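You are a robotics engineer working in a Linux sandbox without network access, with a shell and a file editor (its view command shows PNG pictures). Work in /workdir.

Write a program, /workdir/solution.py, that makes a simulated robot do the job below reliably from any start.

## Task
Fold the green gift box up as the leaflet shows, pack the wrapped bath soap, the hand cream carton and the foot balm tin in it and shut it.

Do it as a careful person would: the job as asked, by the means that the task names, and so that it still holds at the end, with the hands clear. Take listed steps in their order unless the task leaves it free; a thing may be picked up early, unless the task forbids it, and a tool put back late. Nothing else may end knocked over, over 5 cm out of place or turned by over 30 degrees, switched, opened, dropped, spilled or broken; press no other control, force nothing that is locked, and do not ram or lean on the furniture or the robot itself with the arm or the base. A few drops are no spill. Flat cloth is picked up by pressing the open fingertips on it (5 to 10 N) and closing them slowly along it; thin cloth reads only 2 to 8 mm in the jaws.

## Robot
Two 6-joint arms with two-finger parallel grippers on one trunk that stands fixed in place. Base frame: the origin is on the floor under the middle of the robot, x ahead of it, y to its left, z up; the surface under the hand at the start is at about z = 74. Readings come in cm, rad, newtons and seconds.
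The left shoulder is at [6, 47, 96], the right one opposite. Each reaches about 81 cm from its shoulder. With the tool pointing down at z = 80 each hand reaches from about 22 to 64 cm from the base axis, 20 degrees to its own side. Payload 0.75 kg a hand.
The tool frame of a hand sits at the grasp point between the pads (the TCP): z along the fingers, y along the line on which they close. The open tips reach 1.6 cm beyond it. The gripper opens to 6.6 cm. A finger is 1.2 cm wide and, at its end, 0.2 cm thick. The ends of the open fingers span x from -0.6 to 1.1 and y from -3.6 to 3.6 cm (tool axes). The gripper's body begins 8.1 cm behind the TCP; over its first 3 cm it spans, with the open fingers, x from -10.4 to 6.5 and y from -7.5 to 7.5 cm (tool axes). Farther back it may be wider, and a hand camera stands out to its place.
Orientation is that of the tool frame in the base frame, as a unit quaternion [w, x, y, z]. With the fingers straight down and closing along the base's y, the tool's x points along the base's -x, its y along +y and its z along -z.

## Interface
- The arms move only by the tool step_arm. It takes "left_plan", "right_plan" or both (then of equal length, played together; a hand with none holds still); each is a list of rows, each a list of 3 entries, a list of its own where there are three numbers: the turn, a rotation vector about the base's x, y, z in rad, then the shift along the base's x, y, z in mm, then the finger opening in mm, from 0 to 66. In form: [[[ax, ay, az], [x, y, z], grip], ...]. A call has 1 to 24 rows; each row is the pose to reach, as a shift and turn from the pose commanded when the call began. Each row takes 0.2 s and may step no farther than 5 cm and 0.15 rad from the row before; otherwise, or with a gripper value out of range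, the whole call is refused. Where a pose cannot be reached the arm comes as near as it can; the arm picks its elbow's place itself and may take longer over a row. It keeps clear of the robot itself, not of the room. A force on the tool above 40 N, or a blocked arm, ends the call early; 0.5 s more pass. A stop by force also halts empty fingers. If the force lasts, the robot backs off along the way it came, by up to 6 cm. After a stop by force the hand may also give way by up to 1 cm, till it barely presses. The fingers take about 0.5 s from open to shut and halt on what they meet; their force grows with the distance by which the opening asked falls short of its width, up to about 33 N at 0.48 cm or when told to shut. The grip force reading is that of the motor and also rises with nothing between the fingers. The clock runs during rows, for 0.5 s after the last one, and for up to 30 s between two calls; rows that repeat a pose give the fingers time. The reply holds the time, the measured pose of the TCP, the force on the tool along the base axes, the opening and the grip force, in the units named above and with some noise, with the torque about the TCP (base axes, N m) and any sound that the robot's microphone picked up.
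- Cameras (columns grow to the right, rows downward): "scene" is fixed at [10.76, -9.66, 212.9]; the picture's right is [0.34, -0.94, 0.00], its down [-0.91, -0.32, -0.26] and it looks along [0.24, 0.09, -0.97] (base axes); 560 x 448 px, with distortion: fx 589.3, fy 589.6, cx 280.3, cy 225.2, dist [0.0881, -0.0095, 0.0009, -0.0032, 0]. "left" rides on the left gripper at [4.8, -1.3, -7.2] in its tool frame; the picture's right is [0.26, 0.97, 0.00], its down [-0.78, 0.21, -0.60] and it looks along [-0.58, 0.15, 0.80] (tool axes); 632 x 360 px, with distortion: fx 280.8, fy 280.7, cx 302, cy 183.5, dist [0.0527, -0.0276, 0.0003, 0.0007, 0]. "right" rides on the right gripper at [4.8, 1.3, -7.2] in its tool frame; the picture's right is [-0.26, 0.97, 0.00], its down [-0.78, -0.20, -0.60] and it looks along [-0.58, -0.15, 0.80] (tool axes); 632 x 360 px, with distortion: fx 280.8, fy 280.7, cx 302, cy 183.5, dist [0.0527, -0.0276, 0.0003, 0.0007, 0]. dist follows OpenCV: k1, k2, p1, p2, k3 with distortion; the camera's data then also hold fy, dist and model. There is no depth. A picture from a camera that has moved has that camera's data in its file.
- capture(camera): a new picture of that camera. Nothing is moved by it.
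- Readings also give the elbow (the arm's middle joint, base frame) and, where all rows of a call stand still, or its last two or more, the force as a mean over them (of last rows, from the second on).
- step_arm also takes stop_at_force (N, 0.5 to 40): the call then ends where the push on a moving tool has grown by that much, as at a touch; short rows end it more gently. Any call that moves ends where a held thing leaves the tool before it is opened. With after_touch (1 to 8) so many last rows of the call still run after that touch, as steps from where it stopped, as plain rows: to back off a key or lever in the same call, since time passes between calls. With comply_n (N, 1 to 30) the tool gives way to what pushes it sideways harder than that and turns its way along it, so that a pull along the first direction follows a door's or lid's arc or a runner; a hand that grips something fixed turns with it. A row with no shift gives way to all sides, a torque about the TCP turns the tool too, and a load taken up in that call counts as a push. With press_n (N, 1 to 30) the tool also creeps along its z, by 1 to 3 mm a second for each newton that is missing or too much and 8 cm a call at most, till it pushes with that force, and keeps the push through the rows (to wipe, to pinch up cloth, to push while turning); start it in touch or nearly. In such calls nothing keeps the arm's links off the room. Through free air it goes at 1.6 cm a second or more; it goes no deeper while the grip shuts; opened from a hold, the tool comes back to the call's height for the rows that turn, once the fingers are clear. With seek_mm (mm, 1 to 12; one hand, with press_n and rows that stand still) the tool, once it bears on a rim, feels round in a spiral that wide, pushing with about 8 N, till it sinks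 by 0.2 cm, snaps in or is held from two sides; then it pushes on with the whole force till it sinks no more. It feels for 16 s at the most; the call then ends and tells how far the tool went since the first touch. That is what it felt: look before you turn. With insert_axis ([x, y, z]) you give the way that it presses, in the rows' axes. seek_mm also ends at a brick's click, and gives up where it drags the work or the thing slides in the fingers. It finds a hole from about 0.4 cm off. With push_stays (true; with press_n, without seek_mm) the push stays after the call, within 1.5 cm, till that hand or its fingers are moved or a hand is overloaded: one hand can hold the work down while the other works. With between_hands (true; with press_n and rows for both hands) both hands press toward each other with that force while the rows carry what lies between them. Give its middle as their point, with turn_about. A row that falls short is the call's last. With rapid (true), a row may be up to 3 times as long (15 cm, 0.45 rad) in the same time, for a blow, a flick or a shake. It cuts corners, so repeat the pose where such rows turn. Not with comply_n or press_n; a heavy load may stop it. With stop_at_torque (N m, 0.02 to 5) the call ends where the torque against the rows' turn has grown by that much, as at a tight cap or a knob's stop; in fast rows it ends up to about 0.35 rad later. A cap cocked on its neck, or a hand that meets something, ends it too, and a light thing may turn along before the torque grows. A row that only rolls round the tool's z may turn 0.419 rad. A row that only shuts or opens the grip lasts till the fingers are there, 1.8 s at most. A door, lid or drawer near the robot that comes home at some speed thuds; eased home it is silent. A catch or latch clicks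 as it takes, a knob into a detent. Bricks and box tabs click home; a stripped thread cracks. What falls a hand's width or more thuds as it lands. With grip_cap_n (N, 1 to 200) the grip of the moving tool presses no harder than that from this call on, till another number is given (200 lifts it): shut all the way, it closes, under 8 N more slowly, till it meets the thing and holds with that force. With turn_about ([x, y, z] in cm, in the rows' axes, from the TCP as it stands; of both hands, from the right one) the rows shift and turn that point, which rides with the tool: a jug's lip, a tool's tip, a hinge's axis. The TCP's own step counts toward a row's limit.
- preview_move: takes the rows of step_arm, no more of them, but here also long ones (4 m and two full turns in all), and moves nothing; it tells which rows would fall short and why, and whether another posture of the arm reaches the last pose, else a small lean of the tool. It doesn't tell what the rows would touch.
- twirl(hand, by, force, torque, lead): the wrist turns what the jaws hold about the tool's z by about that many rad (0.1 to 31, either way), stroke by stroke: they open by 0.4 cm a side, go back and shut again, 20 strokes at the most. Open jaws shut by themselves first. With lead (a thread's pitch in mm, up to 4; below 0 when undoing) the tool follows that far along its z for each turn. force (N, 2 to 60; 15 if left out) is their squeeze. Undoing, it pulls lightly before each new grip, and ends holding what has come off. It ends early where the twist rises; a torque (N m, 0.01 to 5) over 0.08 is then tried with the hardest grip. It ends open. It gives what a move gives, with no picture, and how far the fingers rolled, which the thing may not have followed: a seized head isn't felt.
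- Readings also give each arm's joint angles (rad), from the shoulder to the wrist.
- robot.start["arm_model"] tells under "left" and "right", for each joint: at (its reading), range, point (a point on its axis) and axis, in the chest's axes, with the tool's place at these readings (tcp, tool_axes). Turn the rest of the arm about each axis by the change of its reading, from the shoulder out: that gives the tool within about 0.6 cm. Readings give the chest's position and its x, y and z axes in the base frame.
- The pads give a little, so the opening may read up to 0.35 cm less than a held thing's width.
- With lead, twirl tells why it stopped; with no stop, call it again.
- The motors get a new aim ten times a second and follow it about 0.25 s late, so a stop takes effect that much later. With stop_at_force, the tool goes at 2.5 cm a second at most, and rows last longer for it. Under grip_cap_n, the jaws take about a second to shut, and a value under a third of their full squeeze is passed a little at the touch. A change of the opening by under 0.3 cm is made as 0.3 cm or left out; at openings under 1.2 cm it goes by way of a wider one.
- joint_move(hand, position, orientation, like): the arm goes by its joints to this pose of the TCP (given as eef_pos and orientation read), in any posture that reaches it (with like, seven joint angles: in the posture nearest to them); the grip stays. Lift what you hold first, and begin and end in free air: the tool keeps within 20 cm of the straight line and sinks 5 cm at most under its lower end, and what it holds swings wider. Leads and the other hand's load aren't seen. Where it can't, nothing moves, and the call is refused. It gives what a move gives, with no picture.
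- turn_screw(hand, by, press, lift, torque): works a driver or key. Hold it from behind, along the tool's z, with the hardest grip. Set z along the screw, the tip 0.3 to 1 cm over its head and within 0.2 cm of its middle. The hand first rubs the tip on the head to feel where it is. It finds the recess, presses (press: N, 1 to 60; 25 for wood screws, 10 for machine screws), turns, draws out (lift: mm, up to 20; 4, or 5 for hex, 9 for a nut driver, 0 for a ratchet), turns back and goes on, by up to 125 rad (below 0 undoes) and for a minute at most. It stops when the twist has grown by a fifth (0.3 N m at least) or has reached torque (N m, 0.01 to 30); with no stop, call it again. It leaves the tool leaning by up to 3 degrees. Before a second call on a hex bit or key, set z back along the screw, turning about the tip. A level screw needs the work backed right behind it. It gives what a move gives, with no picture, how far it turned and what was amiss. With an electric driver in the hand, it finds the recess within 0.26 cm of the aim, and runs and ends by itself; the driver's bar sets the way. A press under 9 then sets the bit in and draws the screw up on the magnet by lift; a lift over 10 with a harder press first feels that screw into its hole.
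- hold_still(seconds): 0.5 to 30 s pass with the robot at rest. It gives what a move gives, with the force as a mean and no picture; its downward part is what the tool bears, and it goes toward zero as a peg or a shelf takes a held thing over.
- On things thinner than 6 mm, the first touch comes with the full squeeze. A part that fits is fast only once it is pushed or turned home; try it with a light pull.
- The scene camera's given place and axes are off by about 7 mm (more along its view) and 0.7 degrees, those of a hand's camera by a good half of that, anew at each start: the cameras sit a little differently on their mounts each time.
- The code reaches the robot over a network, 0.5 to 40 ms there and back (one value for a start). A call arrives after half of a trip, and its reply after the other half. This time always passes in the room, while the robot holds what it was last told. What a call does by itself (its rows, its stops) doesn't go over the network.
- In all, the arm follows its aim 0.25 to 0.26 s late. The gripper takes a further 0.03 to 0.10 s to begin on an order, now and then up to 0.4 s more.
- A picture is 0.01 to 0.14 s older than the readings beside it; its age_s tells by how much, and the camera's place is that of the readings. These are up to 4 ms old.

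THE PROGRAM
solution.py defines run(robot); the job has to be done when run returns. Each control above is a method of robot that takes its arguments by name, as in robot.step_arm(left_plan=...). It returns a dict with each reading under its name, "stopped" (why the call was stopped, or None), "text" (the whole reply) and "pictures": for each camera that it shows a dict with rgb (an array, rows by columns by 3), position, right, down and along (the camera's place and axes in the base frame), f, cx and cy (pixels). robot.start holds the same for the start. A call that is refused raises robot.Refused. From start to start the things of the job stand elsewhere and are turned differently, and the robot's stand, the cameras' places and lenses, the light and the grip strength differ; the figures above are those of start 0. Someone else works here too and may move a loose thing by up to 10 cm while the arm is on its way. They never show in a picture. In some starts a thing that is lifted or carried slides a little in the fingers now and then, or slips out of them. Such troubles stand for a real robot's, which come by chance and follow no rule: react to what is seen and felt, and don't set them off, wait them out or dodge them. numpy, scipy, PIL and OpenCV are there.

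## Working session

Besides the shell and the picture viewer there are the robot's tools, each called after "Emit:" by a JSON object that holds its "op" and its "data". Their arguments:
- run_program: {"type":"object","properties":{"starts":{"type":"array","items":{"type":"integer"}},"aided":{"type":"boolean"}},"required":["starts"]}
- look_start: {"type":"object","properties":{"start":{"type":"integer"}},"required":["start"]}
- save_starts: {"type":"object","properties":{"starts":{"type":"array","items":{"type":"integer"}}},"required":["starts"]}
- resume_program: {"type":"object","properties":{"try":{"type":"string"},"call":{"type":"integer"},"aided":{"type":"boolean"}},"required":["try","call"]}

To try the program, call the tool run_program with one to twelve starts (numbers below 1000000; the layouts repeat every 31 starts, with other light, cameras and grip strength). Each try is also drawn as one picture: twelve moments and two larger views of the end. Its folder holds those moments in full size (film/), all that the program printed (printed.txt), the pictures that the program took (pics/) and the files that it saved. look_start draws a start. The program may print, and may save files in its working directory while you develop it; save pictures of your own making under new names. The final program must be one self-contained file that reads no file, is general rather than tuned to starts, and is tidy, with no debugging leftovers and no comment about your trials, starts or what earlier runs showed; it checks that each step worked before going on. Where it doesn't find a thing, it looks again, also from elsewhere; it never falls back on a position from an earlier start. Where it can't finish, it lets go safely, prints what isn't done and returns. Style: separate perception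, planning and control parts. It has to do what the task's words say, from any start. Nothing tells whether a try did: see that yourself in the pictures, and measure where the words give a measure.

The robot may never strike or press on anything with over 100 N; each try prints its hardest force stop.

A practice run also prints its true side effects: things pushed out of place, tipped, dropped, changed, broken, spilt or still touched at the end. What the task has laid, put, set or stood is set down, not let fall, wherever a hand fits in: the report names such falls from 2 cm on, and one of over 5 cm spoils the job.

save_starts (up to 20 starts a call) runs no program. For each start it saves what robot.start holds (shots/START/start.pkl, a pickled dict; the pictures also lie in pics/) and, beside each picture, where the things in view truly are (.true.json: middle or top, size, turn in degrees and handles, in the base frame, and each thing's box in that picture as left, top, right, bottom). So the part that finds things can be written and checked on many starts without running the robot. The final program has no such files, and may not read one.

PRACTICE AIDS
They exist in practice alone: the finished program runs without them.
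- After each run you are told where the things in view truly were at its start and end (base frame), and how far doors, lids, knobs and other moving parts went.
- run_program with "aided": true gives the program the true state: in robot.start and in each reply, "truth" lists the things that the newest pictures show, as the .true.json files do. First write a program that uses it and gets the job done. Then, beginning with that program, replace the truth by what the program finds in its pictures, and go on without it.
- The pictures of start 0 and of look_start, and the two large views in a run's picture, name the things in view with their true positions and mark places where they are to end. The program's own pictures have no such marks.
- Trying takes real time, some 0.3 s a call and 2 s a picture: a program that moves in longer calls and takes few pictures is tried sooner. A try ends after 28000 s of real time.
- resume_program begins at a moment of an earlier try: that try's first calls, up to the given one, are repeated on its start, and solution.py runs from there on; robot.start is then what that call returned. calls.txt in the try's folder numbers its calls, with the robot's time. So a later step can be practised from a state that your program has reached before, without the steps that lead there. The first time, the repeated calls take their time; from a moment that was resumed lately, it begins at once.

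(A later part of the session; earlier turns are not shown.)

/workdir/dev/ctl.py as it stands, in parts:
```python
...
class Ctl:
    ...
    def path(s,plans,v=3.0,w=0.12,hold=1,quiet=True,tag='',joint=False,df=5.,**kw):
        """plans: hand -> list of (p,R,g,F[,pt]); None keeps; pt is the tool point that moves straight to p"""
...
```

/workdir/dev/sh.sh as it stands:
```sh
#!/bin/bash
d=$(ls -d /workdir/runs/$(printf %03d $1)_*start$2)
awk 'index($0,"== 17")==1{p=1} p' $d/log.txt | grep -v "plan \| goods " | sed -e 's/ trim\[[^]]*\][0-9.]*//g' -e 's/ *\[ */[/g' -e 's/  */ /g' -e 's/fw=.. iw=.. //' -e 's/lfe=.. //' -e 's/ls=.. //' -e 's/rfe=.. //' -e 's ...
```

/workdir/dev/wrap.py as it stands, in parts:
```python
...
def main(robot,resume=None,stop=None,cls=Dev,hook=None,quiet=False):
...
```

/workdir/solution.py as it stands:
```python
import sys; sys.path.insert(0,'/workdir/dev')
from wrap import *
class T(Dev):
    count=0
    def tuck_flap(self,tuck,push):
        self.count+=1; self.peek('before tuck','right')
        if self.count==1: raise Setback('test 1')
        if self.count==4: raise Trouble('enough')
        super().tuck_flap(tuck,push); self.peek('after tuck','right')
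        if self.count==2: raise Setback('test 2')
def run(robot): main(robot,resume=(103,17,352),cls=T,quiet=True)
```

Emit:
{"op": "resume_program", "data": {"try": "103_start352", "call": 617, "aided": true}}

```text
start 352: the program ran to its end; ended at 1171 s after 71 calls; force stops 0; side effects: none; picture: runs/108_start352/film.png
truly, at the start (base frame, cm): green gift box middle [44.0, 5.3, 74.1], turned -17.0 degrees; wrapped bath soap middle [31.0, -33.9, 75.1], turned -1.0 degrees; green gift box inside top [44.0, 5.5, 74.3], turned -17.0 degrees; hand cream carton middle [45.4, -21.4, 75.1], turned -162.0 degrees; foot balm tin middle [42.1, -38.8, 75.1], turned -55.0 degrees; green gift box left front ear middle [28.9, -1.8, 74.1], turned to -0.0 degrees (shut 90.0, open 0.0); green gift box left side middle [32.2, 8.9, 74.1], turned to 0.0 degrees (shut 90.0, open 0.0); green gift box front wall middle [40.6, -5.5, 74.1], turned to -0.0 degrees (shut 90.0, open 0.0); green gift box wall top middle [39.8, -8.4, 74.1], turned to -0.0 degrees (shut 90.0, open 0.0); green gift box inner wall middle [38.9, -11.2, 74.1], turned to -0.0 degrees (shut 90.0, open 0.0); green gift box left back ear middle [35.5, 19.7, 74.1], turned to 0.0 degrees (shut 90.0, open 0.0); green gift box back wall middle [47.3, 16.1, 74.1], turned to -0.0 degrees (shut 90.0, open 0.0); green gift box right front ear middle [52.4, -9.0, 74.1], turned to -0.0 degrees (shut 90.0, open 0.0); green gift box right side middle [55.7, 1.7, 74.1], turned to 0.0 degrees (shut 90.0, open 0.0); green gift box left lid wing middle [39.8, 30.1, 74.1], turned to 0.0 degrees (shut 90.0, open 0.0); green gift box right back ear middle [59.0, 12.5, 74.1], turned to 0.0 degrees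 (shut 90.0, open 0.0)
truly, at the end (base frame, cm): green gift box middle [37.8, 0.3, 74.1], turned -8.0 degrees; green gift box inside top [37.9, 0.5, 74.3], turned -8.0 degrees; green gift box wall top middle [36.7, -8.0, 79.5], turned to 85.0 degrees (shut 90.0, open 0.0); green gift box front wall middle [36.7, -8.3, 76.8], turned to 89.5 degrees (shut 90.0, open 0.0); green gift box inner wall middle [36.8, -7.6, 76.9], turned to 94.2 degrees (shut 90.0, open 0.0); green gift box back wall middle [39.0, 8.9, 76.8], turned to 89.2 degrees (shut 90.0, open 0.0); green gift box lid flap middle [36.8, -7.2, 76.6], turned to 87.0 degrees (shut 90.0, open 0.0)
truly, parts that move: green gift box left front ear turns from 90 (shut) to 0 (open) degrees: -0 at the start, -0 to -0 on the way, -0 at the end; green gift box left side turns from 90 (shut) to 0 (open) degrees: 0 at the start, 0 to 89.6 on the way, 89.6 at the end; green gift box front wall turns from 90 (shut) to 0 (open) degrees: -0 at the start, -0 to 90.5 on the way, 89.5 at the end; green gift box wall top turns from 90 (shut) to 0 (open) degrees: -0 at the start, -0 to 85.1 on the way, 85 at the end; green gift box inner wall turns from 90 (shut) to 0 (open) degrees: -0 at the start, -0 to 94.4 on the way, 94.2 at the end; green gift box left back ear turns from 90 (shut) to 0 (open) degrees: 0 at the start, 0 to 91.7 on the way, 91.7 at the end; green gift box back wall turns from 90 (shut) to 0 (open) degrees: -0 at the start, -0 to 90.5 on the way, 89.2 at the end; green gift box right front ear turns from 90 (shut) to 0 (open) degrees: -0 at the start, -0 to 90.5 on the way, 90.5 at the end
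17 Trying again: test 1.
17 Trying again: test 2.
#688 [56s] bw=89 fw=90 iw=94 lbe=92 lfe=90 llw=88 ls=90 l=93 lf=87 rbe=90 rfe=90 rlw=90 rs=90 wt=85
```

```bash
cd /workdir; dev/sh.sh 108 352
```

```text
== 17 #617 shut the lid[0s] bw=22 llw=84 lf=69 rlw=90 
 #620 approach r[38. 0.8 -8.6] e[-0. -0.5 -0.6] bw=16/22 l=5/-1 w0.000
 #627 approach l[38. 0.9 -8.4] e[0. -0.4 -0.4] bw=20/22 l=2/-1 w0.000
 #635 swing_lid r[38. 0.8 -8.5] e[-0. -0.5 -0.4] w0.047
 #636 before tuck bw=90 llw=87 l=59 lf=69 rlw=90 [38. 1.3 -8. ] l[0. 7.2 5.6] g49/2 F[2 0 6] r[-0.1 -13.4 7.5] g0/26 F[3 3 -2]
Trying again: test 1.
 #643 persist[37.9 0.1 -8.4] e[-0. -0.4 -0.7] bw=31/46 l=46/29 w0.000
 #646 approach r[37.9 0. -8.3] e[-0. -0.5 -0.6] bw=35/46 l=41/29 w0.000
 #655 approach l[37.8 0.1 -7.7] e[-0.1 -0.4 -0. ] bw=55/46 l=18/29 w0.000
 #662 swing_lid r[37.9 0. -8.2] e[-0. -0.5 -0.5] w0.036
 #663 before tuck bw=90 llw=87 l=62 lf=69 rlw=90 [37.9 0.5 -7.7] l[-0.3 7.4 5.4] g48/2 F[-1 3 6] r[-0. -13.6 7.5] g0/25 F[3 2 -2]
 #671 after tuck bw=88 llw=88 l=92 lf=88 rlw=90 [37.8 0.3 -7.6] l[-0.3 7.1 4.4] g51/1 F[-1 2 7] r[0.1 -11.8 7.7] g0/26 F[3 2 -2]
Trying again: test 2.
 #678 persist[37.7 -0.1 -8.2] e[-0.1 -0.4 -0.2] bw=89/88 l=90/92 w0.000
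 #681 approach r[37.7 -0.2 -8.1] e[-0.1 -0.5 -0.1] bw=88/88 l=90/92 w0.000
 #687 shut r[37.7 -0.2 -7.7] e[-0.1 -0.5 0.3] l=90/93 w0.002
DONE travel err[0.3 0.5 0.5][0. 0.1 -0. ]
#688[56s] bw=89 llw=88 l=93 lf=87 rlw=90 
```

```bash
cd /workdir; cat > dev/aided.py <<'EOF'
import sys; sys.path.insert(0,'/workdir/dev')
from wrap import *
def run(robot): main(robot,quiet=True)
EOF
cp dev/aided.py solution.py
```

```text
(no output)
```

Emit:
{"op": "run_program", "data": {"starts": [366,354,355,356,357,358,361,362,365,349], "aided": true}}

```text
start 366: the program ran to its end; ended at 506 s after 294 calls; force stops 0; side effects: none; picture: runs/109_start366/film.png
truly, at the start (base frame, cm): green gift box middle [34.4, 21.1, 74.1], turned 48.0 degrees; wrapped bath soap middle [43.8, -4.2, 75.1], turned -27.0 degrees; green gift box inside top [34.2, 21.3, 74.3], turned 48.0 degrees; hand cream carton middle [55.9, -20.6, 75.1], turned 92.0 degrees; foot balm tin middle [53.4, 2.3, 75.1], turned -116.0 degrees; green gift box right side middle [42.6, 30.3, 74.1], turned to 0.0 degrees (shut 90.0, open 0.0); green gift box right front ear middle [51.0, 22.7, 74.1], turned to -0.0 degrees (shut 90.0, open 0.0); green gift box right back ear middle [34.3, 37.8, 74.1], turned to 0.0 degrees (shut 90.0, open 0.0); green gift box front wall middle [42.8, 13.5, 74.1], turned to -0.0 degrees (shut 90.0, open 0.0); leaflet middle [66.1, 36.0, 87.3], turned -53.0 degrees; green gift box wall top middle [45.0, 11.5, 74.1], turned to -0.0 degrees (shut 90.0, open 0.0); green gift box back wall middle [26.0, 28.7, 74.1], turned to -0.0 degrees (shut 90.0, open 0.0); green gift box inner wall middle [47.2, 9.6, 74.1], turned to -0.0 degrees (shut 90.0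, open 0.0); green gift box left side middle [26.1, 12.0, 74.1], turned to 0.0 degrees (shut 90.0, open 0.0); green gift box right lid wing middle [25.3, 44.6, 74.1], turned to 0.0 degrees (shut 90.0, open 0.0); green gift box left front ear middle [34.5, 4.5, 74.1], turned to -0.0 degrees (shut 90.0, open 0.0)
truly, at the end (base frame, cm): green gift box middle [36.3, 4.2, 74.2], turned -10.0 degrees; wrapped bath soap middle [64.3, -13.8, 75.1], turned 45.0 degrees; green gift box inside top [36.3, 4.4, 74.4], turned -10.0 degrees; hand cream carton middle [55.9, -20.6, 75.1], turned 92.0 degrees; foot balm tin middle [26.3, -11.8, 75.3], turned -49.0 degrees; green gift box lid middle [40.0, 26.1, 74.2], turned to -0.0 degrees (shut 90.0, open 0.0); green gift box left lid wing middle [28.9, 28.3, 74.2], turned to 0.7 degrees (shut 90.0, open 0.0); green gift box lid flap middle [41.7, 36.3, 74.2], turned to 0.0 degrees (shut 90.0, open 0.0); green gift box left back ear middle [30.8, 13.7, 77.1], turned to 88.7 degrees (shut 90.0, open 0.0); green gift box back wall middle [38.2, 15.4, 74.2], turned to -0.1 degrees (shut 90.0, open 0.0); green gift box right back ear middle [44.7, 11.3, 77.4], turned to 88.9 degrees (shut 90.0, open 0.0); green gift box right lid wing middle [51.1, 24.5, 74.3], turned to 0.1 degrees (shut 90.0, open 0.0); green gift box left side middle [26.5, 5.9, 76.8], turned to 85.3 degrees (shut 90.0, open 0.0); leaflet middle [66.1, 36.0, 87.3], turned -53.0 degrees; green gift box right side middle [46.2, 2.6, 76.9], turned to 80.8 degrees (shut 90.0, open 0.0); green gift box inner wall middle [33.4, -12.8, 74.1], turned to 0.0 degrees (shut 90.0, open 0.0)
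truly, parts that move: green gift box right side turns from 90 (shut) to 0 (open) degrees: 0 at the start, 0 to 148.7 on the way, 80.8 at the end; green gift box right front ear turns from 90 (shut) to 0 (open) degrees: -0 at the start, -34.2 to -0 on the way, -17.3 at the end; green gift box right back ear turns from 90 (shut) to 0 (open) degrees: 0 at the start, -34.1 to 159.7 on the way, 88.9 at the end; green gift box front wall turns from 90 (shut) to 0 (open) degrees: -0 at the start, -0.7 to 0.5 on the way, -0.7 at the end; green gift box wall top turns from 90 (shut) to 0 (open) degrees: -0 at the start, -0.1 to 0.7 on the way, -0.1 at the end; green gift box back wall turns from 90 (shut) to 0 (open) degrees: -0 at the start, -0.2 to 0.3 on the way, -0.1 at the end; green gift box inner wall turns from 90 (shut) to 0 (open) degrees: -0 at the start, -0.1 to -0 on the way, 0 at the end; green gift box left side turns from 90 (shut) to 0 (open) degrees: 0 at the start, 0 to 147.4 on the way, 85.3 at the end
6 FAILED Trouble('the tin is nowhere to be seen')
#294 [266s] lbe=89 lfe=-12 ls=85 rbe=89 rfe=-17 rs=81

start 354: the program ran to its end; ended at 1135 s after 655 calls; force stops 2, the hardest at 40 N; side effects: none; picture: runs/109_start354/film.png
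truly, at the start (base frame, cm): green gift box middle [43.3, 13.4, 74.1], turned 31.0 degrees; wrapped bath soap middle [64.1, -19.5, 75.1], turned 84.0 degrees; green gift box inside top [43.2, 13.5, 74.3], turned 31.0 degrees; hand cream carton middle [46.1, -29.9, 75.1], turned -151.0 degrees; foot balm tin middle [61.6, -8.4, 75.1], turned 7.0 degrees; green gift box left side middle [32.7, 7.1, 74.1], turned to 0.0 degrees (shut 90.0, open 0.0); green gift box left back ear middle [26.9, 16.7, 74.1], turned to 0.0 degrees (shut 90.0, open 0.0); green gift box back wall middle [37.5, 23.1, 74.1], turned to -0.0 degrees (shut 90.0, open 0.0); green gift box left front ear middle [38.5, -2.6, 74.1], turned to -0.0 degrees (shut 90.0, open 0.0); green gift box front wall middle [49.1, 3.7, 74.1], turned to -0.0 degrees (shut 90.0, open 0.0); green gift box left lid wing middle [22.1, 26.9, 74.1], turned to 0.0 degrees (shut 90.0, open 0.0); green gift box wall top middle [50.7, 1.1, 74.1], turned to -0.0 degrees (shut 90.0, open 0.0); green gift box lid middle [31.9, 32.4, 74.1], turned to 0.0 degrees (shut 90.0, open 0.0); green gift box inner wall middle [52.2, -1.4, 74.1], turned to -0.0 degrees (shut 90.0, open 0.0); green gift box right side middle [53.8, 19.7, 74.1], turned to 0.0 degrees (shut 90.0, open 0.0); green gift box right back ear middle [48.0, 29.4, 74.1], turned to 0.0 degrees (shut 90.0, open 0.0)
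truly, at the end (base frame, cm): green gift box middle [36.2, 1.5, 74.1], turned -8.0 degrees; wrapped bath soap middle [38.4, -1.5, 75.4], turned 82.0 degrees; foot balm tin middle [38.8, 5.7, 75.4], turned 72.0 degrees; green gift box wall top middle [35.1, -6.8, 79.5], turned to 86.5 degrees (shut 90.0, open 0.0); green gift box front wall middle [35.0, -7.1, 76.8], turned to 89.5 degrees (shut 90.0, open 0.0); green gift box right front ear middle [41.7, -7.6, 76.8], turned to 89.6 degrees (shut 90.0, open 0.0); green gift box inner wall middle [35.1, -6.4, 76.9], turned to 92.7 degrees (shut 90.0, open 0.0); green gift box right back ear middle [43.9, 8.9, 76.8], turned to 89.5 degrees (shut 90.0, open 0.0); green gift box lid flap middle [35.2, -5.9, 76.9], turned to 86.3 degrees (shut 90.0, open 0.0)
truly, parts that move: green gift box left side turns from 90 (shut) to 0 (open) degrees: 0 at the start, 0 to 142.9 on the way, 89.7 at the end; green gift box left back ear turns from 90 (shut) to 0 (open) degrees: 0 at the start, -11.4 to 161.2 on the way, 89.5 at the end; green gift box back wall turns from 90 (shut) to 0 (open) degrees: -0 at the start, -1.5 to 90.5 on the way, 87.7 at the end; green gift box left front ear turns from 90 (shut) to 0 (open) degrees: -0 at the start, -19.8 to 161.3 on the way, 89.6 at the end; green gift box front wall turns from 90 (shut) to 0 (open) degrees: -0 at the start, -0.1 to 90.8 on the way, 89.5 at the end; green gift box left lid wing turns from 90 (shut) to 0 (open) degrees: 0 at the start, -6.9 to 159.6 on the way, 89.5 at the end; green gift box wall top turns from 90 (shut) to 0 (open) degrees: -0 at the start, -0.2 to 86.8 on the way, 86.5 at the end; green gift box lid turns from 90 (shut) to 0 (open) degrees: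 0 at the start, -1 to 94.2 on the way, 93.5 at the end
2 Trying again: a move was stopped: stopped in row 10 (left hand): the force on the tool passed its limit at 40 
10 Trying again: a move was stopped: stopped in row 4 (left hand): the force on the tool passed its limit at 40 N
#655 [572s] bw=88 fw=90 iw=93 lbe=90 lfe=90 llw=90 ls=90 l=94 lf=86 rbe=90 rfe=90 rlw=91 rs=90 wt=86

start 355: the program ran to its end; ended at 1037 s after 596 calls; force stops 1, the hardest at 40 N; side effects: none; picture: runs/109_start355/film.png
truly, at the start (base frame, cm): green gift box middle [34.3, 4.1, 74.1], turned -22.0 degrees; wrapped bath soap middle [55.7, -23.9, 75.1], turned 14.0 degrees; green gift box inside top [34.4, 4.3, 74.3], turned -22.0 degrees; hand cream carton middle [28.6, -36.2, 75.1], turned -99.0 degrees; foot balm tin middle [24.2, -26.7, 75.1], turned 179.0 degrees; green gift box back wall middle [38.5, 14.6, 74.1], turned to -0.0 degrees (shut 90.0, open 0.0); green gift box left side middle [22.9, 8.7, 74.1], turned to 0.0 degrees (shut 90.0, open 0.0); green gift box right side middle [45.7, -0.5, 74.1], turned to 0.0 degrees (shut 90.0, open 0.0); green gift box front wall middle [30.1, -6.4, 74.1], turned to -0.0 degrees (shut 90.0, open 0.0); green gift box left back ear middle [27.1, 19.1, 74.1], turned to 0.0 degrees (shut 90.0, open 0.0); green gift box wall top middle [29.0, -9.2, 74.1], turned to -0.0 degrees (shut 90.0, open 0.0); green gift box right back ear middle [49.9, 10.0, 74.1], turned to 0.0 degrees (shut 90.0, open 0.0); green gift box left front ear middle [18.7, -1.8, 74.1], turned to -0.0 degrees (shut 90.0, open 0.0); green gift box right front ear middle [41.5, -10.9, 74.1], turned to -0.0 degrees (shut 90.0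, open 0.0); green gift box inner wall middle [27.9, -11.9, 74.1], turned to -0.0 degrees (shut 90.0, open 0.0); green gift box lid middle [42.6, 24.6, 74.1], turned to 0.0 degrees (shut 90.0, open 0.0)
truly, at the end (base frame, cm): green gift box middle [35.1, -1.0, 74.1], turned -8.0 degrees; wrapped bath soap middle [37.3, -4.4, 75.4], turned 81.0 degrees; foot balm tin middle [37.9, 3.6, 75.4], turned 79.0 degrees; green gift box wall top middle [33.9, -9.2, 79.5], turned to 86.9 degrees (shut 90.0, open 0.0); green gift box front wall middle [33.9, -9.6, 76.8], turned to 89.5 degrees (shut 90.0, open 0.0); green gift box right front ear middle [40.6, -10.2, 76.8], turned to 89.6 degrees (shut 90.0, open 0.0); green gift box inner wall middle [34.0, -8.9, 76.9], turned to 92.3 degrees (shut 90.0, open 0.0); green gift box lid flap middle [34.0, -8.4, 76.6], turned to 85.3 degrees (shut 90.0, open 0.0); green gift box back wall middle [36.3, 7.7, 76.8], turned to 87.8 degrees (shut 90.0, open 0.0); green gift box right back ear middle [42.9, 6.3, 76.8], turned to 89.6 degrees (shut 90.0, open 0.0)
truly, parts that move: green gift box back wall turns from 90 (shut) to 0 (open) degrees: -0 at the start, -1.2 to 90.5 on the way, 87.8 at the end; green gift box left side turns from 90 (shut) to 0 (open) degrees: 0 at the start, 0 to 145.7 on the way, 89.7 at the end; green gift box right side turns from 90 (shut) to 0 (open) degrees: 0 at the start, 0 to 149.3 on the way, 89.7 at the end; green gift box front wall turns from 90 (shut) to 0 (open) degrees: -0 at the start, -0.1 to 90.8 on the way, 89.5 at the end; green gift box left back ear turns from 90 (shut) to 0 (open) degrees: 0 at the start, -27 to 158.6 on the way, 90.4 at the end; green gift box wall top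 turns from 90 (shut) to 0 (open) degrees: -0 at the start, -0.1 to 87.1 on the way, 86.9 at the end; green gift box right back ear turns from 90 (shut) to 0 (open) degrees: 0 at the start, -36.4 to 157.9 on the way, 89.6 at the end; green gift box left front ear turns from 90 (shut) to 0 (open) degrees: -0 at the start, -27.1 to 161.1 on the way, 89.6 at the end
2 Trying again: a move was stopped: stopped in row 11 (right hand): the force on the tool passed its limit at 40
#596 [544s] bw=88 fw=90 iw=92 lbe=90 lfe=90 llw=92 ls=90 l=94 lf=85 rbe=90 rfe=90 rlw=92 rs=90 wt=87

start 356: the program ran to its end; ended at 1200 s after 685 calls; force stops 9, the hardest at 48 N; side effects: gb box lid is still touched; picture: runs/109_start356/film.png
truly, at the start (base frame, cm): green gift box middle [28.3, 12.0, 74.1], turned 22.0 degrees; wrapped bath soap middle [25.7, -20.5, 75.1], turned 105.0 degrees; green gift box inside top [28.2, 12.2, 74.3], turned 22.0 degrees; hand cream carton middle [33.7, -14.7, 75.1], turned 97.0 degrees; foot balm tin middle [29.5, -33.4, 75.1], turned -138.0 degrees; green gift box front wall middle [32.5, 1.5, 74.1], turned to -0.0 degrees (shut 90.0, open 0.0); green gift box wall top middle [33.6, -1.3, 74.1], turned to -0.0 degrees (shut 90.0, open 0.0); green gift box right front ear middle [43.9, 6.1, 74.1], turned to -0.0 degrees (shut 90.0, open 0.0); green gift box right side middle [39.7, 16.6, 74.1], turned to 0.0 degrees (shut 90.0, open 0.0); green gift box inner wall middle [34.7, -4.0, 74.1], turned to -0.0 degrees (shut 90.0, open 0.0); green gift box left front ear middle [21.0, -3.0, 74.1], turned to -0.0 degrees (shut 90.0, open 0.0); green gift box left side middle [16.8, 7.5, 74.1], turned to 0.0 degrees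 (shut 90.0, open 0.0); green gift box back wall middle [24.1, 22.6, 74.1], turned to -0.0 degrees (shut 90.0, open 0.0); green gift box right back ear middle [35.5, 27.1, 74.1], turned to 0.0 degrees (shut 90.0, open 0.0); green gift box lid middle [20.1, 32.6, 74.1], turned to -0.0 degrees (shut 90.0, open 0.0); green gift box right lid wing middle [30.4, 37.1, 74.1], turned to 0.0 degrees (shut 90.0, open 0.0)
truly, at the end (base frame, cm): green gift box middle [42.8, -56.3, 74.1], turned -88.0 degrees; wrapped bath soap middle [39.1, -58.6, 75.4], turned 2.0 degrees; green gift box inside top [43.0, -56.3, 74.3], turned -88.0 degrees; hand cream carton middle [40.2, -52.2, 75.4], turned 2.0 degrees; foot balm tin middle [45.8, -57.8, 75.4], turned 87.0 degrees; green gift box lid middle [51.6, -56.0, 80.8], turned to 125.1 degrees (shut 90.0, open 0.0); green gift box lid flap middle [44.5, -56.3, 86.0], turned to 81.1 degrees (shut 90.0, open 0.0); green gift box right lid wing middle [50.2, -64.7, 79.8], turned to 106.1 degrees (shut 90.0, open 0.0); green gift box left lid wing middle [49.5, -47.4, 79.9], turned to 105.7 degrees (shut 90.0, open 0.0); green gift box back wall middle [54.1, -55.8, 74.3], turned to 4.4 degrees (shut 90.0, open 0.0); green gift box right back ear middle [48.7, -64.7, 76.7], turned to 159.2 degrees (shut 90.0, open 0.0); green gift box left back ear middle [48.0, -47.4, 76.9], turned to 159.7 degrees (shut 90.0, open 0.0); green gift box right side middle [43.2, -66.0, 76.7], turned to 89.3 degrees (shut 90.0, open 0.0); green gift box left side middle [42.4, -46.6, 76.9], turned to 89.2 degrees (shut 90.0, open 0.0); green gift box wall top middle [34.5, -56.7, 79.4], turned to 89.5 degrees (shut 90.0, open 0.0); green gift box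 inner wall middle [34.9, -56.6, 76.8], turned to 89.8 degrees (shut 90.0, open 0.0)
truly, parts that move: green gift box front wall turns from 90 (shut) to 0 (open) degrees: -0 at the start, -0.1 to 91.5 on the way, 89.5 at the end; green gift box wall top turns from 90 (shut) to 0 (open) degrees: -0 at the start, -0.1 to 90.2 on the way, 89.5 at the end; green gift box right front ear turns from 90 (shut) to 0 (open) degrees: -0 at the start, -21.6 to 158.2 on the way, 89.6 at the end; green gift box right side turns from 90 (shut) to 0 (open) degrees: 0 at the start, 0 to 144.2 on the way, 89.3 at the end; green gift box inner wall turns from 90 (shut) to 0 (open) degrees: -0 at the start, -0.1 to 120.5 on the way, 89.8 at the end; green gift box left front ear turns from 90 (shut) to 0 (open) degrees: -0 at the start, -19.3 to 159 on the way, 89.6 at the end; green gift box left side turns from 90 (shut) to 0 (open) degrees: 0 at the start, 0 to 143.4 on the way, 89.2 at the end; green gift box back wall turns from 90 (shut) to 0 (open) degrees: -0 at the start, -1.6 to 90.5 on the way, 4.4 at the end
2 Trying again: a move was stopped: stopped in row 10 (left hand): the force on the tool passed its limit at 40 
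2 Trying again: a move was stopped: stopped in row 9 (left hand): the force on the tool passed its limit at 40 N
17 Trying again: a move was stopped: stopped in row 12 (right hand): the force on the tool passed its limit at 40
17 Trying again: a move was stopped: stopped in row 17 (right hand): the force on the tool passed its limit at 42
17 Trying again: the box has been moved.
17 Trying again: a move was stopped: stopped in row 17 (right hand): the force on the tool passed its limit at 42
17 Trying again: a move was stopped: stopped in row 17 (right hand): the force on the tool passed its limit at 46
17 Trying again: a move was stopped: stopped in row 17 (right hand): the force on the tool passed its limit at 46
17 Trying again: a move was stopped: stopped in row 17 (right hand): the force on the tool passed its limit at 47
17 FAILED Setback('a move was stopped: stopped in row 5 (right hand): the force on the tool passed its limit at 4
#685 [615s] bw=4 fw=90 iw=90 lbe=160 lfe=90 llw=106 ls=89 l=125 lf=81 rbe=159 rfe=90 rlw=106 rs=89 wt=90

start 357: the program ran to its end; ended at 1426 s after 874 calls; force stops 0; side effects: gb box lid is still touched; picture: runs/109_start357/film.png
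truly, at the start (base frame, cm): green gift box middle [32.5, 18.7, 74.1], turned -18.0 degrees; wrapped bath soap middle [37.0, -9.0, 75.1], turned 169.0 degrees; green gift box inside top [32.6, 18.9, 74.3], turned -18.0 degrees; hand cream carton middle [24.8, -13.8, 75.1], turned 60.0 degrees; foot balm tin middle [38.5, -23.0, 75.1], turned -1.0 degrees; green gift box back wall middle [36.1, 29.5, 74.1], turned to -0.0 degrees (shut 90.0, open 0.0); green gift box right side middle [44.2, 14.9, 74.1], turned to 0.0 degrees (shut 90.0, open 0.0); green gift box right back ear middle [47.8, 25.6, 74.1], turned to 0.0 degrees (shut 90.0, open 0.0); green gift box front wall middle [29.0, 8.0, 74.1], turned to -0.0 degrees (shut 90.0, open 0.0); green gift box left side middle [20.9, 22.6, 74.1], turned to 0.0 degrees (shut 90.0, open 0.0); green gift box inner wall middle [27.1, 2.4, 74.1], turned to -0.0 degrees (shut 90.0, open 0.0); green gift box right front ear middle [40.7, 4.2, 74.1], turned to -0.0 degrees (shut 90.0, open 0.0); green gift box left back ear middle [24.4, 33.3, 74.1], turned to 0.0 degrees (shut 90.0, open 0.0); green gift box wall top middle [28.0, 5.2, 74.1], turned to -0.0 degrees (shut 90.0, open 0.0); green gift box lid middle [39.5, 39.7, 74.1], turned to 0.0 degrees (shut 90.0, open 0.0); green gift box right lid wing middle [50.3, 36.5, 74.1], turned to 0.0 degrees (shut 90.0, open 0.0)
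truly, at the end (base frame, cm): green gift box middle [35.1, 1.8, 74.1], turned -16.0 degrees; wrapped bath soap middle [36.6, -2.2, 75.4], turned 73.0 degrees; green gift box inside top [35.1, 1.9, 74.3], turned -16.0 degrees; hand cream carton middle [31.4, 2.5, 75.4], turned -106.0 degrees; foot balm tin middle [38.4, 6.2, 75.4], turned 158.0 degrees; green gift box back wall middle [37.6, 10.3, 76.8], turned to 84.3 degrees (shut 90.0, open 0.0); green gift box wall top middle [32.7, -6.2, 79.5], turned to 84.7 degrees (shut 90.0, open 0.0); green gift box lid middle [35.6, 3.7, 83.4], turned to 66.9 degrees (shut 90.0, open 0.0); green gift box lid flap middle [33.0, -5.2, 86.7], turned to 43.2 degrees (shut 90.0, open 0.0); green gift box right back ear middle [43.9, 7.9, 76.8], turned to 89.2 degrees (shut 90.0, open 0.0); green gift box front wall middle [32.6, -6.6, 76.8], turned to 89.5 degrees (shut 90.0, open 0.0); green gift box inner wall middle [32.8, -5.9, 76.9], turned to 94.5 degrees (shut 90.0, open 0.0); green gift box left lid wing middle [26.4, 5.1, 81.7], turned to 88.7 degrees (shut 90.0, open 0.0); green gift box right lid wing middle [44.1, -0.1, 81.7], turned to 88.6 degrees (shut 90.0, open 0.0); green gift box left side middle [25.8, 4.5, 76.8], turned to 89.0 degrees (shut 90.0, open 0.0); green gift box right side middle [44.4, -0.9, 76.8], turned to 89.0 degrees (shut 90.0, open 0.0)
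truly, parts that move: green gift box back wall turns from 90 (shut) to 0 (open) degrees: -0 at the start, -1.1 to 90.5 on the way, 84.3 at the end; green gift box right side turns from 90 (shut) to 0 (open) degrees: 0 at the start, 0 to 143.3 on the way, 89 at the end; green gift box right back ear turns from 90 (shut) to 0 (open) degrees: 0 at the start, -20.9 to 160.7 on the way, 89.2 at the end; green gift box front wall turns from 90 (shut) to 0 (open) degrees: -0 at the start, -0.1 to 90.5 on the way, 89.5 at the end; green gift box left side turns from 90 (shut) to 0 (open) degrees: 0 at the start, 0 to 148.6 on the way, 89 at the end; green gift box inner wall turns from 90 (shut) to 0 (open) degrees: -0 at the start, -0.1 to 114.3 on the way, 94.5 at the end; green gift box right front ear turns from 90 (shut) to 0 (open) degrees: -0 at the start, -20.9 to 161.1 on the way, 89.6 at the end; green gift box left back ear turns from 90 (shut) to 0 (open) degrees: 0 at the start, -32.7 to 158.6 on the way, 89.2 at the end
17 Trying again: the lid has sprung open.
17 Trying again: the flap does not hang where it can be tucked in.
17 Trying again: the flap does not hang where it can be tucked in.
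17 Trying again: the flap does not hang where it can be tucked in.
17 Trying again: the flap does not hang where it can be tucked in.
17 Trying again: the flap does not hang where it can be tucked in.
17 Trying again: the flap does not hang where it can be tucked in.
17 FAILED Setback('the flap does not hang where it can be tucked in')
#874 [696s] bw=84 fw=90 iw=94 lbe=89 lfe=90 llw=89 ls=89 l=67 lf=43 rbe=89 rfe=90 rlw=89 rs=89 wt=85

start 358: the program ran to its end; ended at 933 s after 531 calls; force stops 1, the hardest at 45 N; side effects: none; picture: runs/109_start358/film.png
truly, at the start (base frame, cm): green gift box middle [48.1, 4.8, 74.1], turned -13.0 degrees; wrapped bath soap middle [51.7, -24.2, 75.1], turned 167.0 degrees; green gift box inside top [48.2, 5.0, 74.3], turned -13.0 degrees; hand cream carton middle [39.3, -24.6, 75.1], turned 16.0 degrees; foot balm tin middle [56.0, -36.5, 75.1], turned 115.0 degrees; green gift box left front ear middle [33.6, -3.3, 74.1], turned to -0.0 degrees (shut 90.0, open 0.0); green gift box left side middle [36.2, 7.6, 74.1], turned to 0.0 degrees (shut 90.0, open 0.0); green gift box front wall middle [45.6, -6.2, 74.1], turned to -0.0 degrees (shut 90.0, open 0.0); green gift box wall top middle [44.9, -9.1, 74.1], turned to -0.0 degrees (shut 90.0, open 0.0); green gift box inner wall middle [44.2, -12.0, 74.1], turned to -0.0 degrees (shut 90.0, open 0.0); green gift box left back ear middle [38.8, 18.6, 74.1], turned to 0.0 degrees (shut 90.0, open 0.0); green gift box back wall middle [50.7, 15.8, 74.1], turned to -0.0 degrees (shut 90.0, open 0.0); green gift box right front ear middle [57.5, -8.9, 74.1], turned to -0.0 degrees (shut 90.0, open 0.0); green gift box right side middle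 [60.1, 2.0, 74.1], turned to 0.0 degrees (shut 90.0, open 0.0); green gift box left lid wing middle [42.3, 29.3, 74.1], turned to 0.0 degrees (shut 90.0, open 0.0); green gift box right back ear middle [62.7, 13.0, 74.1], turned to 0.0 degrees (shut 90.0, open 0.0)
truly, at the end (base frame, cm): green gift box middle [38.2, -0.1, 74.2], turned -8.0 degrees; wrapped bath soap middle [51.7, -24.2, 75.1], turned 167.0 degrees; green gift box inside top [38.2, 0.0, 74.3], turned -8.0 degrees; hand cream carton middle [42.9, -37.7, 75.1], turned 1.0 degrees; foot balm tin middle [56.0, -36.5, 75.1], turned 115.0 degrees; green gift box left lid wing middle [32.3, 23.4, 76.2], turned to 91.8 degrees (shut 90.0, open 0.0); green gift box lid middle [41.3, 21.8, 74.1], turned to 0.1 degrees (shut 90.0, open 0.0); green gift box lid flap middle [42.8, 32.0, 74.2], turned to 0.4 degrees (shut 90.0, open 0.0); green gift box left back ear middle [32.7, 9.2, 76.9], turned to 87.9 degrees (shut 90.0, open 0.0); green gift box back wall middle [39.8, 11.1, 74.2], turned to -0.1 degrees (shut 90.0, open 0.0); green gift box right lid wing middle [50.4, 20.8, 76.2], turned to 91.4 degrees (shut 90.0, open 0.0); green gift box right back ear middle [46.1, 7.2, 76.9], turned to 88.1 degrees (shut 90.0, open 0.0); green gift box left side middle [28.6, 1.2, 76.8], turned to 89.1 degrees (shut 90.0, open 0.0); green gift box right side middle [47.8, -1.5, 76.8], turned to 89.1 degrees (shut 90.0, open 0.0); green gift box wall top middle [37.0, -8.4, 79.5], turned to 87.7 degrees (shut 90.0, open 0.0); green gift box inner wall middle [37.0, -8.0, 76.9], turned to 91.6 degrees (shut 90.0, open 0.0)
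truly, parts that move: green gift box left front ear turns from 90 (shut) to 0 (open) degrees: -0 at the start, -18.7 to 161.6 on the way, 89.6 at the end; green gift box left side turns from 90 (shut) to 0 (open) degrees: 0 at the start, 0 to 143.1 on the way, 89.1 at the end; green gift box front wall turns from 90 (shut) to 0 (open) degrees: -0 at the start, -0.1 to 90.6 on the way, 89.5 at the end; green gift box wall top turns from 90 (shut) to 0 (open) degrees: -0 at the start, -0.1 to 89.4 on the way, 87.7 at the end; green gift box inner wall turns from 90 (shut) to 0 (open) degrees: -0 at the start, -0.1 to 110.7 on the way, 91.6 at the end; green gift box left back ear turns from 90 (shut) to 0 (open) degrees: 0 at the start, -18.7 to 158.8 on the way, 87.9 at the end; green gift box back wall turns from 90 (shut) to 0 (open) degrees: -0 at the start, -1.6 to 7.9 on the way, -0.1 at the end; green gift box right front ear turns from 90 (shut) to 0 (open) degrees: -0 at the start, -21.6 to 159 on the way, 89.6 at the end
9 Trying again: a move was stopped: stopped in row 9 (left hand): the force on the tool passed its limit at 45 N
10 FAILED Trouble('the left lid wing does not stay up')
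#531 [479s] fw=90 iw=92 lbe=88 lfe=90 llw=92 ls=89 rbe=88 rfe=90 rlw=91 rs=89 wt=88

start 361: the program ran to its end; ended at 1155 s after 668 calls; force stops 1, the hardest at 40 N; side effects: none; picture: runs/109_start361/film.png
truly, at the start (base frame, cm): green gift box middle [46.3, 14.1, 74.1], turned -8.0 degrees; wrapped bath soap middle [63.6, -14.8, 75.1], turned -74.0 degrees; green gift box inside top [46.4, 14.2, 74.3], turned -8.0 degrees; hand cream carton middle [49.0, -29.8, 75.1], turned -16.0 degrees; foot balm tin middle [28.9, -11.9, 75.1], turned 117.0 degrees; green gift box left side middle [34.1, 15.8, 74.1], turned to 0.0 degrees (shut 90.0, open 0.0); green gift box inner wall middle [44.0, -3.0, 74.1], turned to -0.0 degrees (shut 90.0, open 0.0); green gift box left front ear middle [32.6, 4.6, 74.1], turned to -0.0 degrees (shut 90.0, open 0.0); green gift box wall top middle [44.4, -0.1, 74.1], turned to -0.0 degrees (shut 90.0, open 0.0); green gift box left back ear middle [35.7, 26.9, 74.1], turned to 0.0 degrees (shut 90.0, open 0.0); green gift box front wall middle [44.8, 2.8, 74.1], turned to -0.0 degrees (shut 90.0, open 0.0); green gift box back wall middle [47.9, 25.3, 74.1], turned to -0.0 degrees (shut 90.0, open 0.0); green gift box right front ear middle [57.0, 1.2, 74.1], turned to -0.0 degrees (shut 90.0, open 0.0); green gift box left lid wing middle [38.3, 37.9, 74.1], turned to 0.0 degrees (shut 90.0, open 0.0); green gift box right side middle [58.5, 12.4, 74.1], turned to 0.0 degrees (shut 90.0, open 0.0); green gift box lid middle [49.4, 36.0, 74.1], turned to 0.0 degrees (shut 90.0, open 0.0)
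truly, at the end (base frame, cm): green gift box middle [36.4, 0.6, 74.1], turned -6.0 degrees; wrapped bath soap middle [38.5, -2.9, 75.4], turned -96.0 degrees; foot balm tin middle [38.9, 4.7, 75.4], turned 100.0 degrees; green gift box wall top middle [35.5, -7.7, 79.5], turned to 82.9 degrees (shut 90.0, open 0.0); green gift box back wall middle [37.3, 9.3, 76.8], turned to 87.8 degrees (shut 90.0, open 0.0); green gift box front wall middle [35.5, -8.0, 76.8], turned to 89.5 degrees (shut 90.0, open 0.0); green gift box inner wall middle [35.5, -7.3, 76.9], turned to 96.3 degrees (shut 90.0, open 0.0); green gift box right front ear middle [42.2, -8.4, 76.8], turned to 89.6 degrees (shut 90.0, open 0.0); green gift box lid flap middle [35.6, -6.9, 76.6], turned to 85.2 degrees (shut 90.0, open 0.0); green gift box right back ear middle [43.9, 8.2, 76.8], turned to 89.7 degrees (shut 90.0, open 0.0)
truly, parts that move: green gift box left side turns from 90 (shut) to 0 (open) degrees: 0 at the start, 0 to 146.6 on the way, 89.7 at the end; green gift box inner wall turns from 90 (shut) to 0 (open) degrees: -0 at the start, -0.1 to 119.8 on the way, 96.3 at the end; green gift box left front ear turns from 90 (shut) to 0 (open) degrees: -0 at the start, -27.2 to 160.3 on the way, 89.6 at the end; green gift box wall top turns from 90 (shut) to 0 (open) degrees: -0 at the start, -0.1 to 83.3 on the way, 82.9 at the end; green gift box left back ear turns from 90 (shut) to 0 (open) degrees: 0 at the start, -27.1 to 157.9 on the way, 89.7 at the end; green gift box front wall turns from 90 (shut) to 0 (open) degrees: -0 at the start, -0.1 to 91.5 on the way, 89.5 at the end; green gift box back wall turns from 90 (shut) to 0 (open) degrees: -0 at the start, -1.3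 to 90.5 on the way, 87.8 at the end; green gift box right front ear turns from 90 (shut) to 0 (open) degrees: -0 at the start, -23.2 to 158.1 on the way, 89.6 at the end
3 Trying again: a move was stopped: stopped in row 11 (left hand): the force on the tool passed its limit at 40 
#668 [569s] bw=88 fw=90 iw=96 lbe=90 lfe=90 llw=90 ls=90 l=95 lf=85 rbe=90 rfe=90 rlw=91 rs=90 wt=83

start 362: the program ran to its end; ended at 289 s after 140 calls; force stops 0; side effects: gb box is still touched; gb box right side is still touched; picture: runs/109_start362/film.png
truly, at the start (base frame, cm): green gift box middle [34.2, 19.2, 74.1], turned -37.0 degrees; wrapped bath soap middle [45.6, -12.5, 75.1], turned 84.0 degrees; green gift box inside top [34.3, 19.3, 74.3], turned -37.0 degrees; hand cream carton middle [30.6, -18.2, 75.1], turned -25.0 degrees; foot balm tin middle [22.7, -7.4, 75.1], turned -26.0 degrees; green gift box right side middle [44.1, 11.9, 74.1], turned to 0.0 degrees (shut 90.0, open 0.0); green gift box back wall middle [40.9, 28.3, 74.1], turned to -0.0 degrees (shut 90.0, open 0.0); green gift box front wall middle [27.4, 10.1, 74.1], turned to -0.0 degrees (shut 90.0, open 0.0); green gift box right back ear middle [50.8, 20.9, 74.1], turned to 0.0 degrees (shut 90.0, open 0.0); green gift box right front ear middle [37.3, 2.8, 74.1], turned to -0.0 degrees (shut 90.0, open 0.0); green gift box wall top middle [25.6, 7.7, 74.1], turned to -0.0 degrees (shut 90.0, open 0.0); green gift box left side middle [24.3, 26.6, 74.1], turned to 0.0 degrees (shut 90.0, open 0.0); green gift box inner wall middle [23.9, 5.4, 74.1], turned to -0.0 degrees (shut 90.0, open 0.0); green gift box left back ear middle [31.0, 35.6, 74.1], turned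 to 0.0 degrees (shut 90.0, open 0.0); green gift box left front ear middle [17.6, 17.5, 74.1], turned to -0.0 degrees (shut 90.0, open 0.0); green gift box lid middle [47.4, 37.0, 74.1], turned to 0.0 degrees (shut 90.0, open 0.0)
truly, at the end (base frame, cm): green gift box middle [33.7, 19.8, 74.1], turned -37.0 degrees; wrapped bath soap middle [45.6, -12.5, 75.1], turned 84.0 degrees; green gift box inside top [33.8, 19.9, 74.3], turned -37.0 degrees; hand cream carton middle [30.6, -18.2, 75.1], turned -25.0 degrees; foot balm tin middle [22.7, -7.4, 75.1], turned -26.0 degrees; green gift box right side middle [43.5, 12.4, 74.2], turned to 1.4 degrees (shut 90.0, open 0.0); green gift box right front ear middle [36.7, 3.4, 74.2], turned to 0.0 degrees (shut 90.0, open 0.0); green gift box right back ear middle [50.3, 21.4, 74.2], turned to 0.3 degrees (shut 90.0, open 0.0); green gift box front wall middle [26.8, 10.7, 74.2], turned to 0.1 degrees (shut 90.0, open 0.0); green gift box back wall middle [40.5, 28.8, 74.1], turned to 0.1 degrees (shut 90.0, open 0.0); green gift box wall top middle [25.0, 8.4, 74.2], turned to -0.0 degrees (shut 90.0, open 0.0); green gift box inner wall middle [23.3, 6.0, 74.2], turned to -0.0 degrees (shut 90.0, open 0.0); green gift box right lid wing middle [56.2, 31.0, 74.2], turned to 0.2 degrees (shut 90.0, open 0.0); green gift box left side middle [23.8, 27.2, 74.2], turned to 0.1 degrees (shut 90.0, open 0.0); green gift box lid middle [47.0, 37.5, 74.2], turned to -0.1 degrees (shut 90.0, open 0.0); green gift box left front ear middle [17.1, 18.2, 74.2], turned to 0.1 degrees (shut 90.0, open 0.0)
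truly, parts that move: green gift box right side turns from 90 (shut) to 0 (open) degrees: 0 at the start, 0 to 1.4 on the way, 1.4 at the end; green gift box back wall turns from 90 (shut) to 0 (open) degrees: -0 at the start, -0 to 0.1 on the way, 0.1 at the end; green gift box front wall turns from 90 (shut) to 0 (open) degrees: -0 at the start, -0 to 0.1 on the way, 0.1 at the end; green gift box right back ear turns from 90 (shut) to 0 (open) degrees: 0 at the start, 0 to 0.3 on the way, 0.3 at the end; green gift box right front ear turns from 90 (shut) to 0 (open) degrees: -0 at the start, -0 to -0 on the way, 0 at the end; green gift box wall top turns from 90 (shut) to 0 (open) degrees: -0 at the start, -0 to -0 on the way, -0 at the end; green gift box left side turns from 90 (shut) to 0 (open) degrees: 0 at the start, 0 to 0.1 on the way, 0.1 at the end; green gift box inner wall turns from 90 (shut) to 0 (open) degrees: -0 at the start, -0 to -0 on the way, -0 at the end
2 Trying again: the left hand cannot reach [42.8 12.7 77.4].
2 Trying again: the left hand cannot reach [42.5 12.9 77.5].
2 Trying again: the left hand cannot reach [42.6 12.7 77.4].
2 Trying again: the left hand cannot reach [42.5 12.9 77.5].
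2 Trying again: the left hand cannot reach [42.5 12.8 77.5].
2 Trying again: the left hand cannot reach [42.4 13.2 77.5].
2 Trying again: the left hand cannot reach [42.2 13.2 77.5].
2 FAILED Setback('the left hand cannot reach [41.9 13.4 77.6]')
#140 [158s]

start 365: the program ran to its end; ended at 1228 s after 868 calls; force stops 2, the hardest at 43 N; side effects: none; picture: runs/109_start365/film.png
truly, at the start (base frame, cm): green gift box middle [28.2, 14.6, 74.1], turned 21.0 degrees; wrapped bath soap middle [23.6, -19.4, 75.1], turned 116.0 degrees; green gift box inside top [28.1, 14.7, 74.3], turned 21.0 degrees; hand cream carton middle [46.5, -8.8, 75.1], turned -148.0 degrees; foot balm tin middle [39.4, -22.5, 75.1], turned 111.0 degrees; green gift box inner wall middle [34.4, -1.5, 74.1], turned to -0.0 degrees (shut 90.0, open 0.0); green gift box wall top middle [33.4, 1.2, 74.1], turned to -0.0 degrees (shut 90.0, open 0.0); green gift box front wall middle [32.3, 4.0, 74.1], turned to -0.0 degrees (shut 90.0, open 0.0); green gift box right side middle [39.7, 19.1, 74.1], turned to 0.0 degrees (shut 90.0, open 0.0); green gift box right front ear middle [43.7, 8.6, 74.1], turned to -0.0 degrees (shut 90.0, open 0.0); green gift box back wall middle [24.1, 25.1, 74.1], turned to -0.0 degrees (shut 90.0, open 0.0); green gift box left front ear middle [20.8, -0.4, 74.1], turned to -0.0 degrees (shut 90.0, open 0.0); green gift box left side middle [16.7, 10.1, 74.1], turned to 0.0 degrees (shut 90.0, open 0.0); green gift box right back ear middle [35.6, 29.5, 74.1], turned to 0.0 degrees (shut 90.0, open 0.0); leaflet middle [62.1, 31.0, 87.3], turned -79.0 degrees; green gift box lid middle [20.2, 35.2, 74.1], turned to -0.0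 degrees (shut 90.0, open 0.0)
truly, at the end (base frame, cm): green gift box middle [37.3, -16.5, 74.2], turned 26.0 degrees; wrapped bath soap middle [41.6, -18.1, 75.4], turned 179.0 degrees; green gift box inside top [37.3, -16.4, 74.3], turned 26.0 degrees; hand cream carton middle [45.8, -27.5, 75.7], turned -130.0 degrees; foot balm tin middle [54.3, -12.4, 76.1], turned 163.0 degrees; green gift box left front ear middle [31.6, -31.9, 75.5], turned to -2.5 degrees (shut 90.0, open 0.0); green gift box inner wall middle [45.0, -32.0, 74.2], turned to 0.0 degrees (shut 90.0, open 0.0); leaflet middle [62.1, 31.0, 87.3], turned -79.0 degrees; green gift box wall top middle [43.7, -29.4, 74.1], turned to 0.0 degrees (shut 90.0, open 0.0); green gift box right lid wing middle [37.4, 8.6, 74.1], turned to -0.0 degrees (shut 90.0, open 0.0); green gift box lid flap middle [22.9, 12.5, 74.2], turned to 0.0 degrees (shut 90.0, open 0.0); green gift box front wall middle [42.4, -26.7, 74.1], turned to 0.0 degrees (shut 90.0, open 0.0); green gift box left side middle [26.7, -21.8, 75.6], turned to 33.8 degrees (shut 90.0, open 0.0); green gift box lid middle [27.5, 3.3, 74.2], turned to 0.1 degrees (shut 90.0, open 0.0); green gift box right back ear middle [43.2, -1.0, 74.9], turned to -1.3 degrees (shut 90.0, open 0.0); green gift box right front ear middle [53.2, -21.2, 74.9], turned to -1.2 degrees (shut 90.0, open 0.0)
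truly, parts that move: green gift box inner wall turns from 90 (shut) to 0 (open) degrees: -0 at the start, -0.1 to 0.1 on the way, 0 at the end; green gift box wall top turns from 90 (shut) to 0 (open) degrees: -0 at the start, -0.2 to 0.2 on the way, 0 at the end; green gift box front wall turns from 90 (shut) to 0 (open) degrees: -0 at the start, -0 to 0.4 on the way, 0 at the end; green gift box right side turns from 90 (shut) to 0 (open) degrees: 0 at the start, -0.1 to 142.9 on the way, 18.4 at the end; green gift box right front ear turns from 90 (shut) to 0 (open) degrees: -0 at the start, -18 to 0.2 on the way, -1.2 at the end; green gift box back wall turns from 90 (shut) to 0 (open) degrees: -0 at the start, -0.1 to 0.5 on the way, -0.1 at the end; green gift box left front ear turns from 90 (shut) to 0 (open) degrees: -0 at the start, -23.9 to -0 on the way, -2.5 at the end; green gift box left side turns from 90 (shut) to 0 (open) degrees: 0 at the start, 0 to 144 on the way, 33.8 at the end
2 Trying again: a move was stopped: stopped in row 9 (right hand): the force on the tool passed its limit at 40 
3 Trying again: a move was stopped: stopped in row 11 (right hand): the force on the tool passed its limit at 43
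4 Trying again: the fingers did not take the card.
4 Trying again: the fingers did not take the card.
4 Trying again: the fingers did not take the card.
4 Trying again: the fingers did not take the card.
4 Trying again: the fingers did not take the card.
4 Trying again: the fingers did not take the card.
4 FAILED Trouble('the tin is nowhere to be seen')
#868 [568s] lbe=-3 lfe=-2 ls=34 rs=18

start 349: the program ran to its end; ended at 1276 s after 743 calls; force stops 2, the hardest at 40 N; side effects: none; picture: runs/109_start349/film.png
truly, at the start (base frame, cm): green gift box middle [31.1, 22.9, 74.1], turned 2.0 degrees; wrapped bath soap middle [57.0, -13.3, 75.1], turned 51.0 degrees; green gift box inside top [31.1, 23.1, 74.3], turned 2.0 degrees; hand cream carton middle [27.3, -12.6, 75.1], turned 58.0 degrees; foot balm tin middle [37.2, 0.1, 75.1], turned -174.0 degrees; green gift box inner wall middle [31.7, 5.7, 74.1], turned to -0.0 degrees (shut 90.0, open 0.0); green gift box right side middle [43.4, 23.3, 74.1], turned to 0.0 degrees (shut 90.0, open 0.0); green gift box wall top middle [31.6, 8.6, 74.1], turned to -0.0 degrees (shut 90.0, open 0.0); green gift box front wall middle [31.5, 11.6, 74.1], turned to -0.0 degrees (shut 90.0, open 0.0); green gift box right front ear middle [43.7, 12.1, 74.1], turned to -0.0 degrees (shut 90.0, open 0.0); green gift box back wall middle [30.7, 34.2, 74.1], turned to -0.0 degrees (shut 90.0, open 0.0); green gift box right back ear middle [43.0, 34.6, 74.1], turned to 0.0 degrees (shut 90.0, open 0.0); green gift box left side middle [18.8, 22.5, 74.1], turned to 0.0 degrees (shut 90.0, open 0.0); green gift box left front ear middle [19.2, 11.2, 74.1], turned to -0.0 degrees (shut 90.0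, open 0.0); leaflet middle [62.9, 27.7, 87.3], turned -91.0 degrees; green gift box left back ear middle [18.4, 33.7, 74.1], turned to 0.0 degrees (shut 90.0, open 0.0)
truly, at the end (base frame, cm): green gift box middle [40.1, 1.9, 74.1], turned 20.0 degrees; wrapped bath soap middle [43.6, 0.4, 75.4], turned 109.0 degrees; green gift box inside top [40.1, 2.0, 74.3], turned 20.0 degrees; hand cream carton middle [36.4, 0.8, 75.4], turned 111.0 degrees; foot balm tin middle [40.8, -37.8, 75.1], turned 166.0 degrees; green gift box lid flap middle [30.4, 28.7, 84.6], turned to 69.4 degrees (shut 90.0, open 0.0); green gift box right lid wing middle [41.7, 24.4, 81.4], turned to 90.2 degrees (shut 90.0, open 0.0); green gift box lid middle [32.9, 21.7, 79.3], turned to -0.7 degrees (shut 90.0, open 0.0); green gift box left lid wing middle [24.4, 18.1, 81.4], turned to 89.9 degrees (shut 90.0, open 0.0); green gift box wall top middle [43.0, -6.0, 79.5], turned to 85.6 degrees (shut 90.0, open 0.0); green gift box front wall middle [43.1, -6.3, 76.8], turned to 89.5 degrees (shut 90.0, open 0.0); green gift box inner wall middle [42.8, -5.6, 76.9], turned to 93.6 degrees (shut 90.0, open 0.0); green gift box right front ear middle [49.3, -3.7, 76.9], turned to 89.6 degrees (shut 90.0, open 0.0); leaflet middle [62.9, 27.7, 87.3], turned -91.0 degrees; green gift box back wall middle [36.3, 12.3, 75.2], turned to 23.0 degrees (shut 90.0, open 0.0); green gift box left side middle [31.0, -1.4, 76.8], turned to 89.3 degrees (shut 90.0, open 0.0)
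truly, parts that move: green gift box inner wall turns from 90 (shut) to 0 (open) degrees: -0 at the start, -0.1 to 112.7 on the way, 93.6 at the end; green gift box right side turns from 90 (shut) to 0 (open) degrees: 0 at the start, 0 to 144.8 on the way, 89 at the end; green gift box wall top turns from 90 (shut) to 0 (open) degrees: -0 at the start, -0.1 to 86.2 on the way, 85.6 at the end; green gift box front wall turns from 90 (shut) to 0 (open) degrees: -0 at the start, -0.2 to 90.5 on the way, 89.5 at the end; green gift box right front ear turns from 90 (shut) to 0 (open) degrees: -0 at the start, -26.1 to 160.5 on the way, 89.6 at the end; green gift box back wall turns from 90 (shut) to 0 (open) degrees: -0 at the start, -1 to 64.2 on the way, 23 at the end; green gift box right back ear turns from 90 (shut) to 0 (open) degrees: 0 at the start, -26 to 160.1 on the way, 87.9 at the end; green gift box left side turns from 90 (shut) to 0 (open) degrees: 0 at the start, 0 to 146.9 on the way, 89.3 at the end
2 Trying again: a move was stopped: stopped in row 2 (left hand): the force on the tool passed its limit at 40 N
3 Trying again: a move was stopped: stopped in row 9 (left hand): the force on the tool passed its limit at 40 N
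15 FAILED Trouble('the tin could not be moved')
#743 [621s] bw=23 fw=90 iw=94 lbe=88 lfe=90 llw=90 ls=89 lf=69 rbe=88 rfe=90 rlw=90 rs=89 wt=86
```

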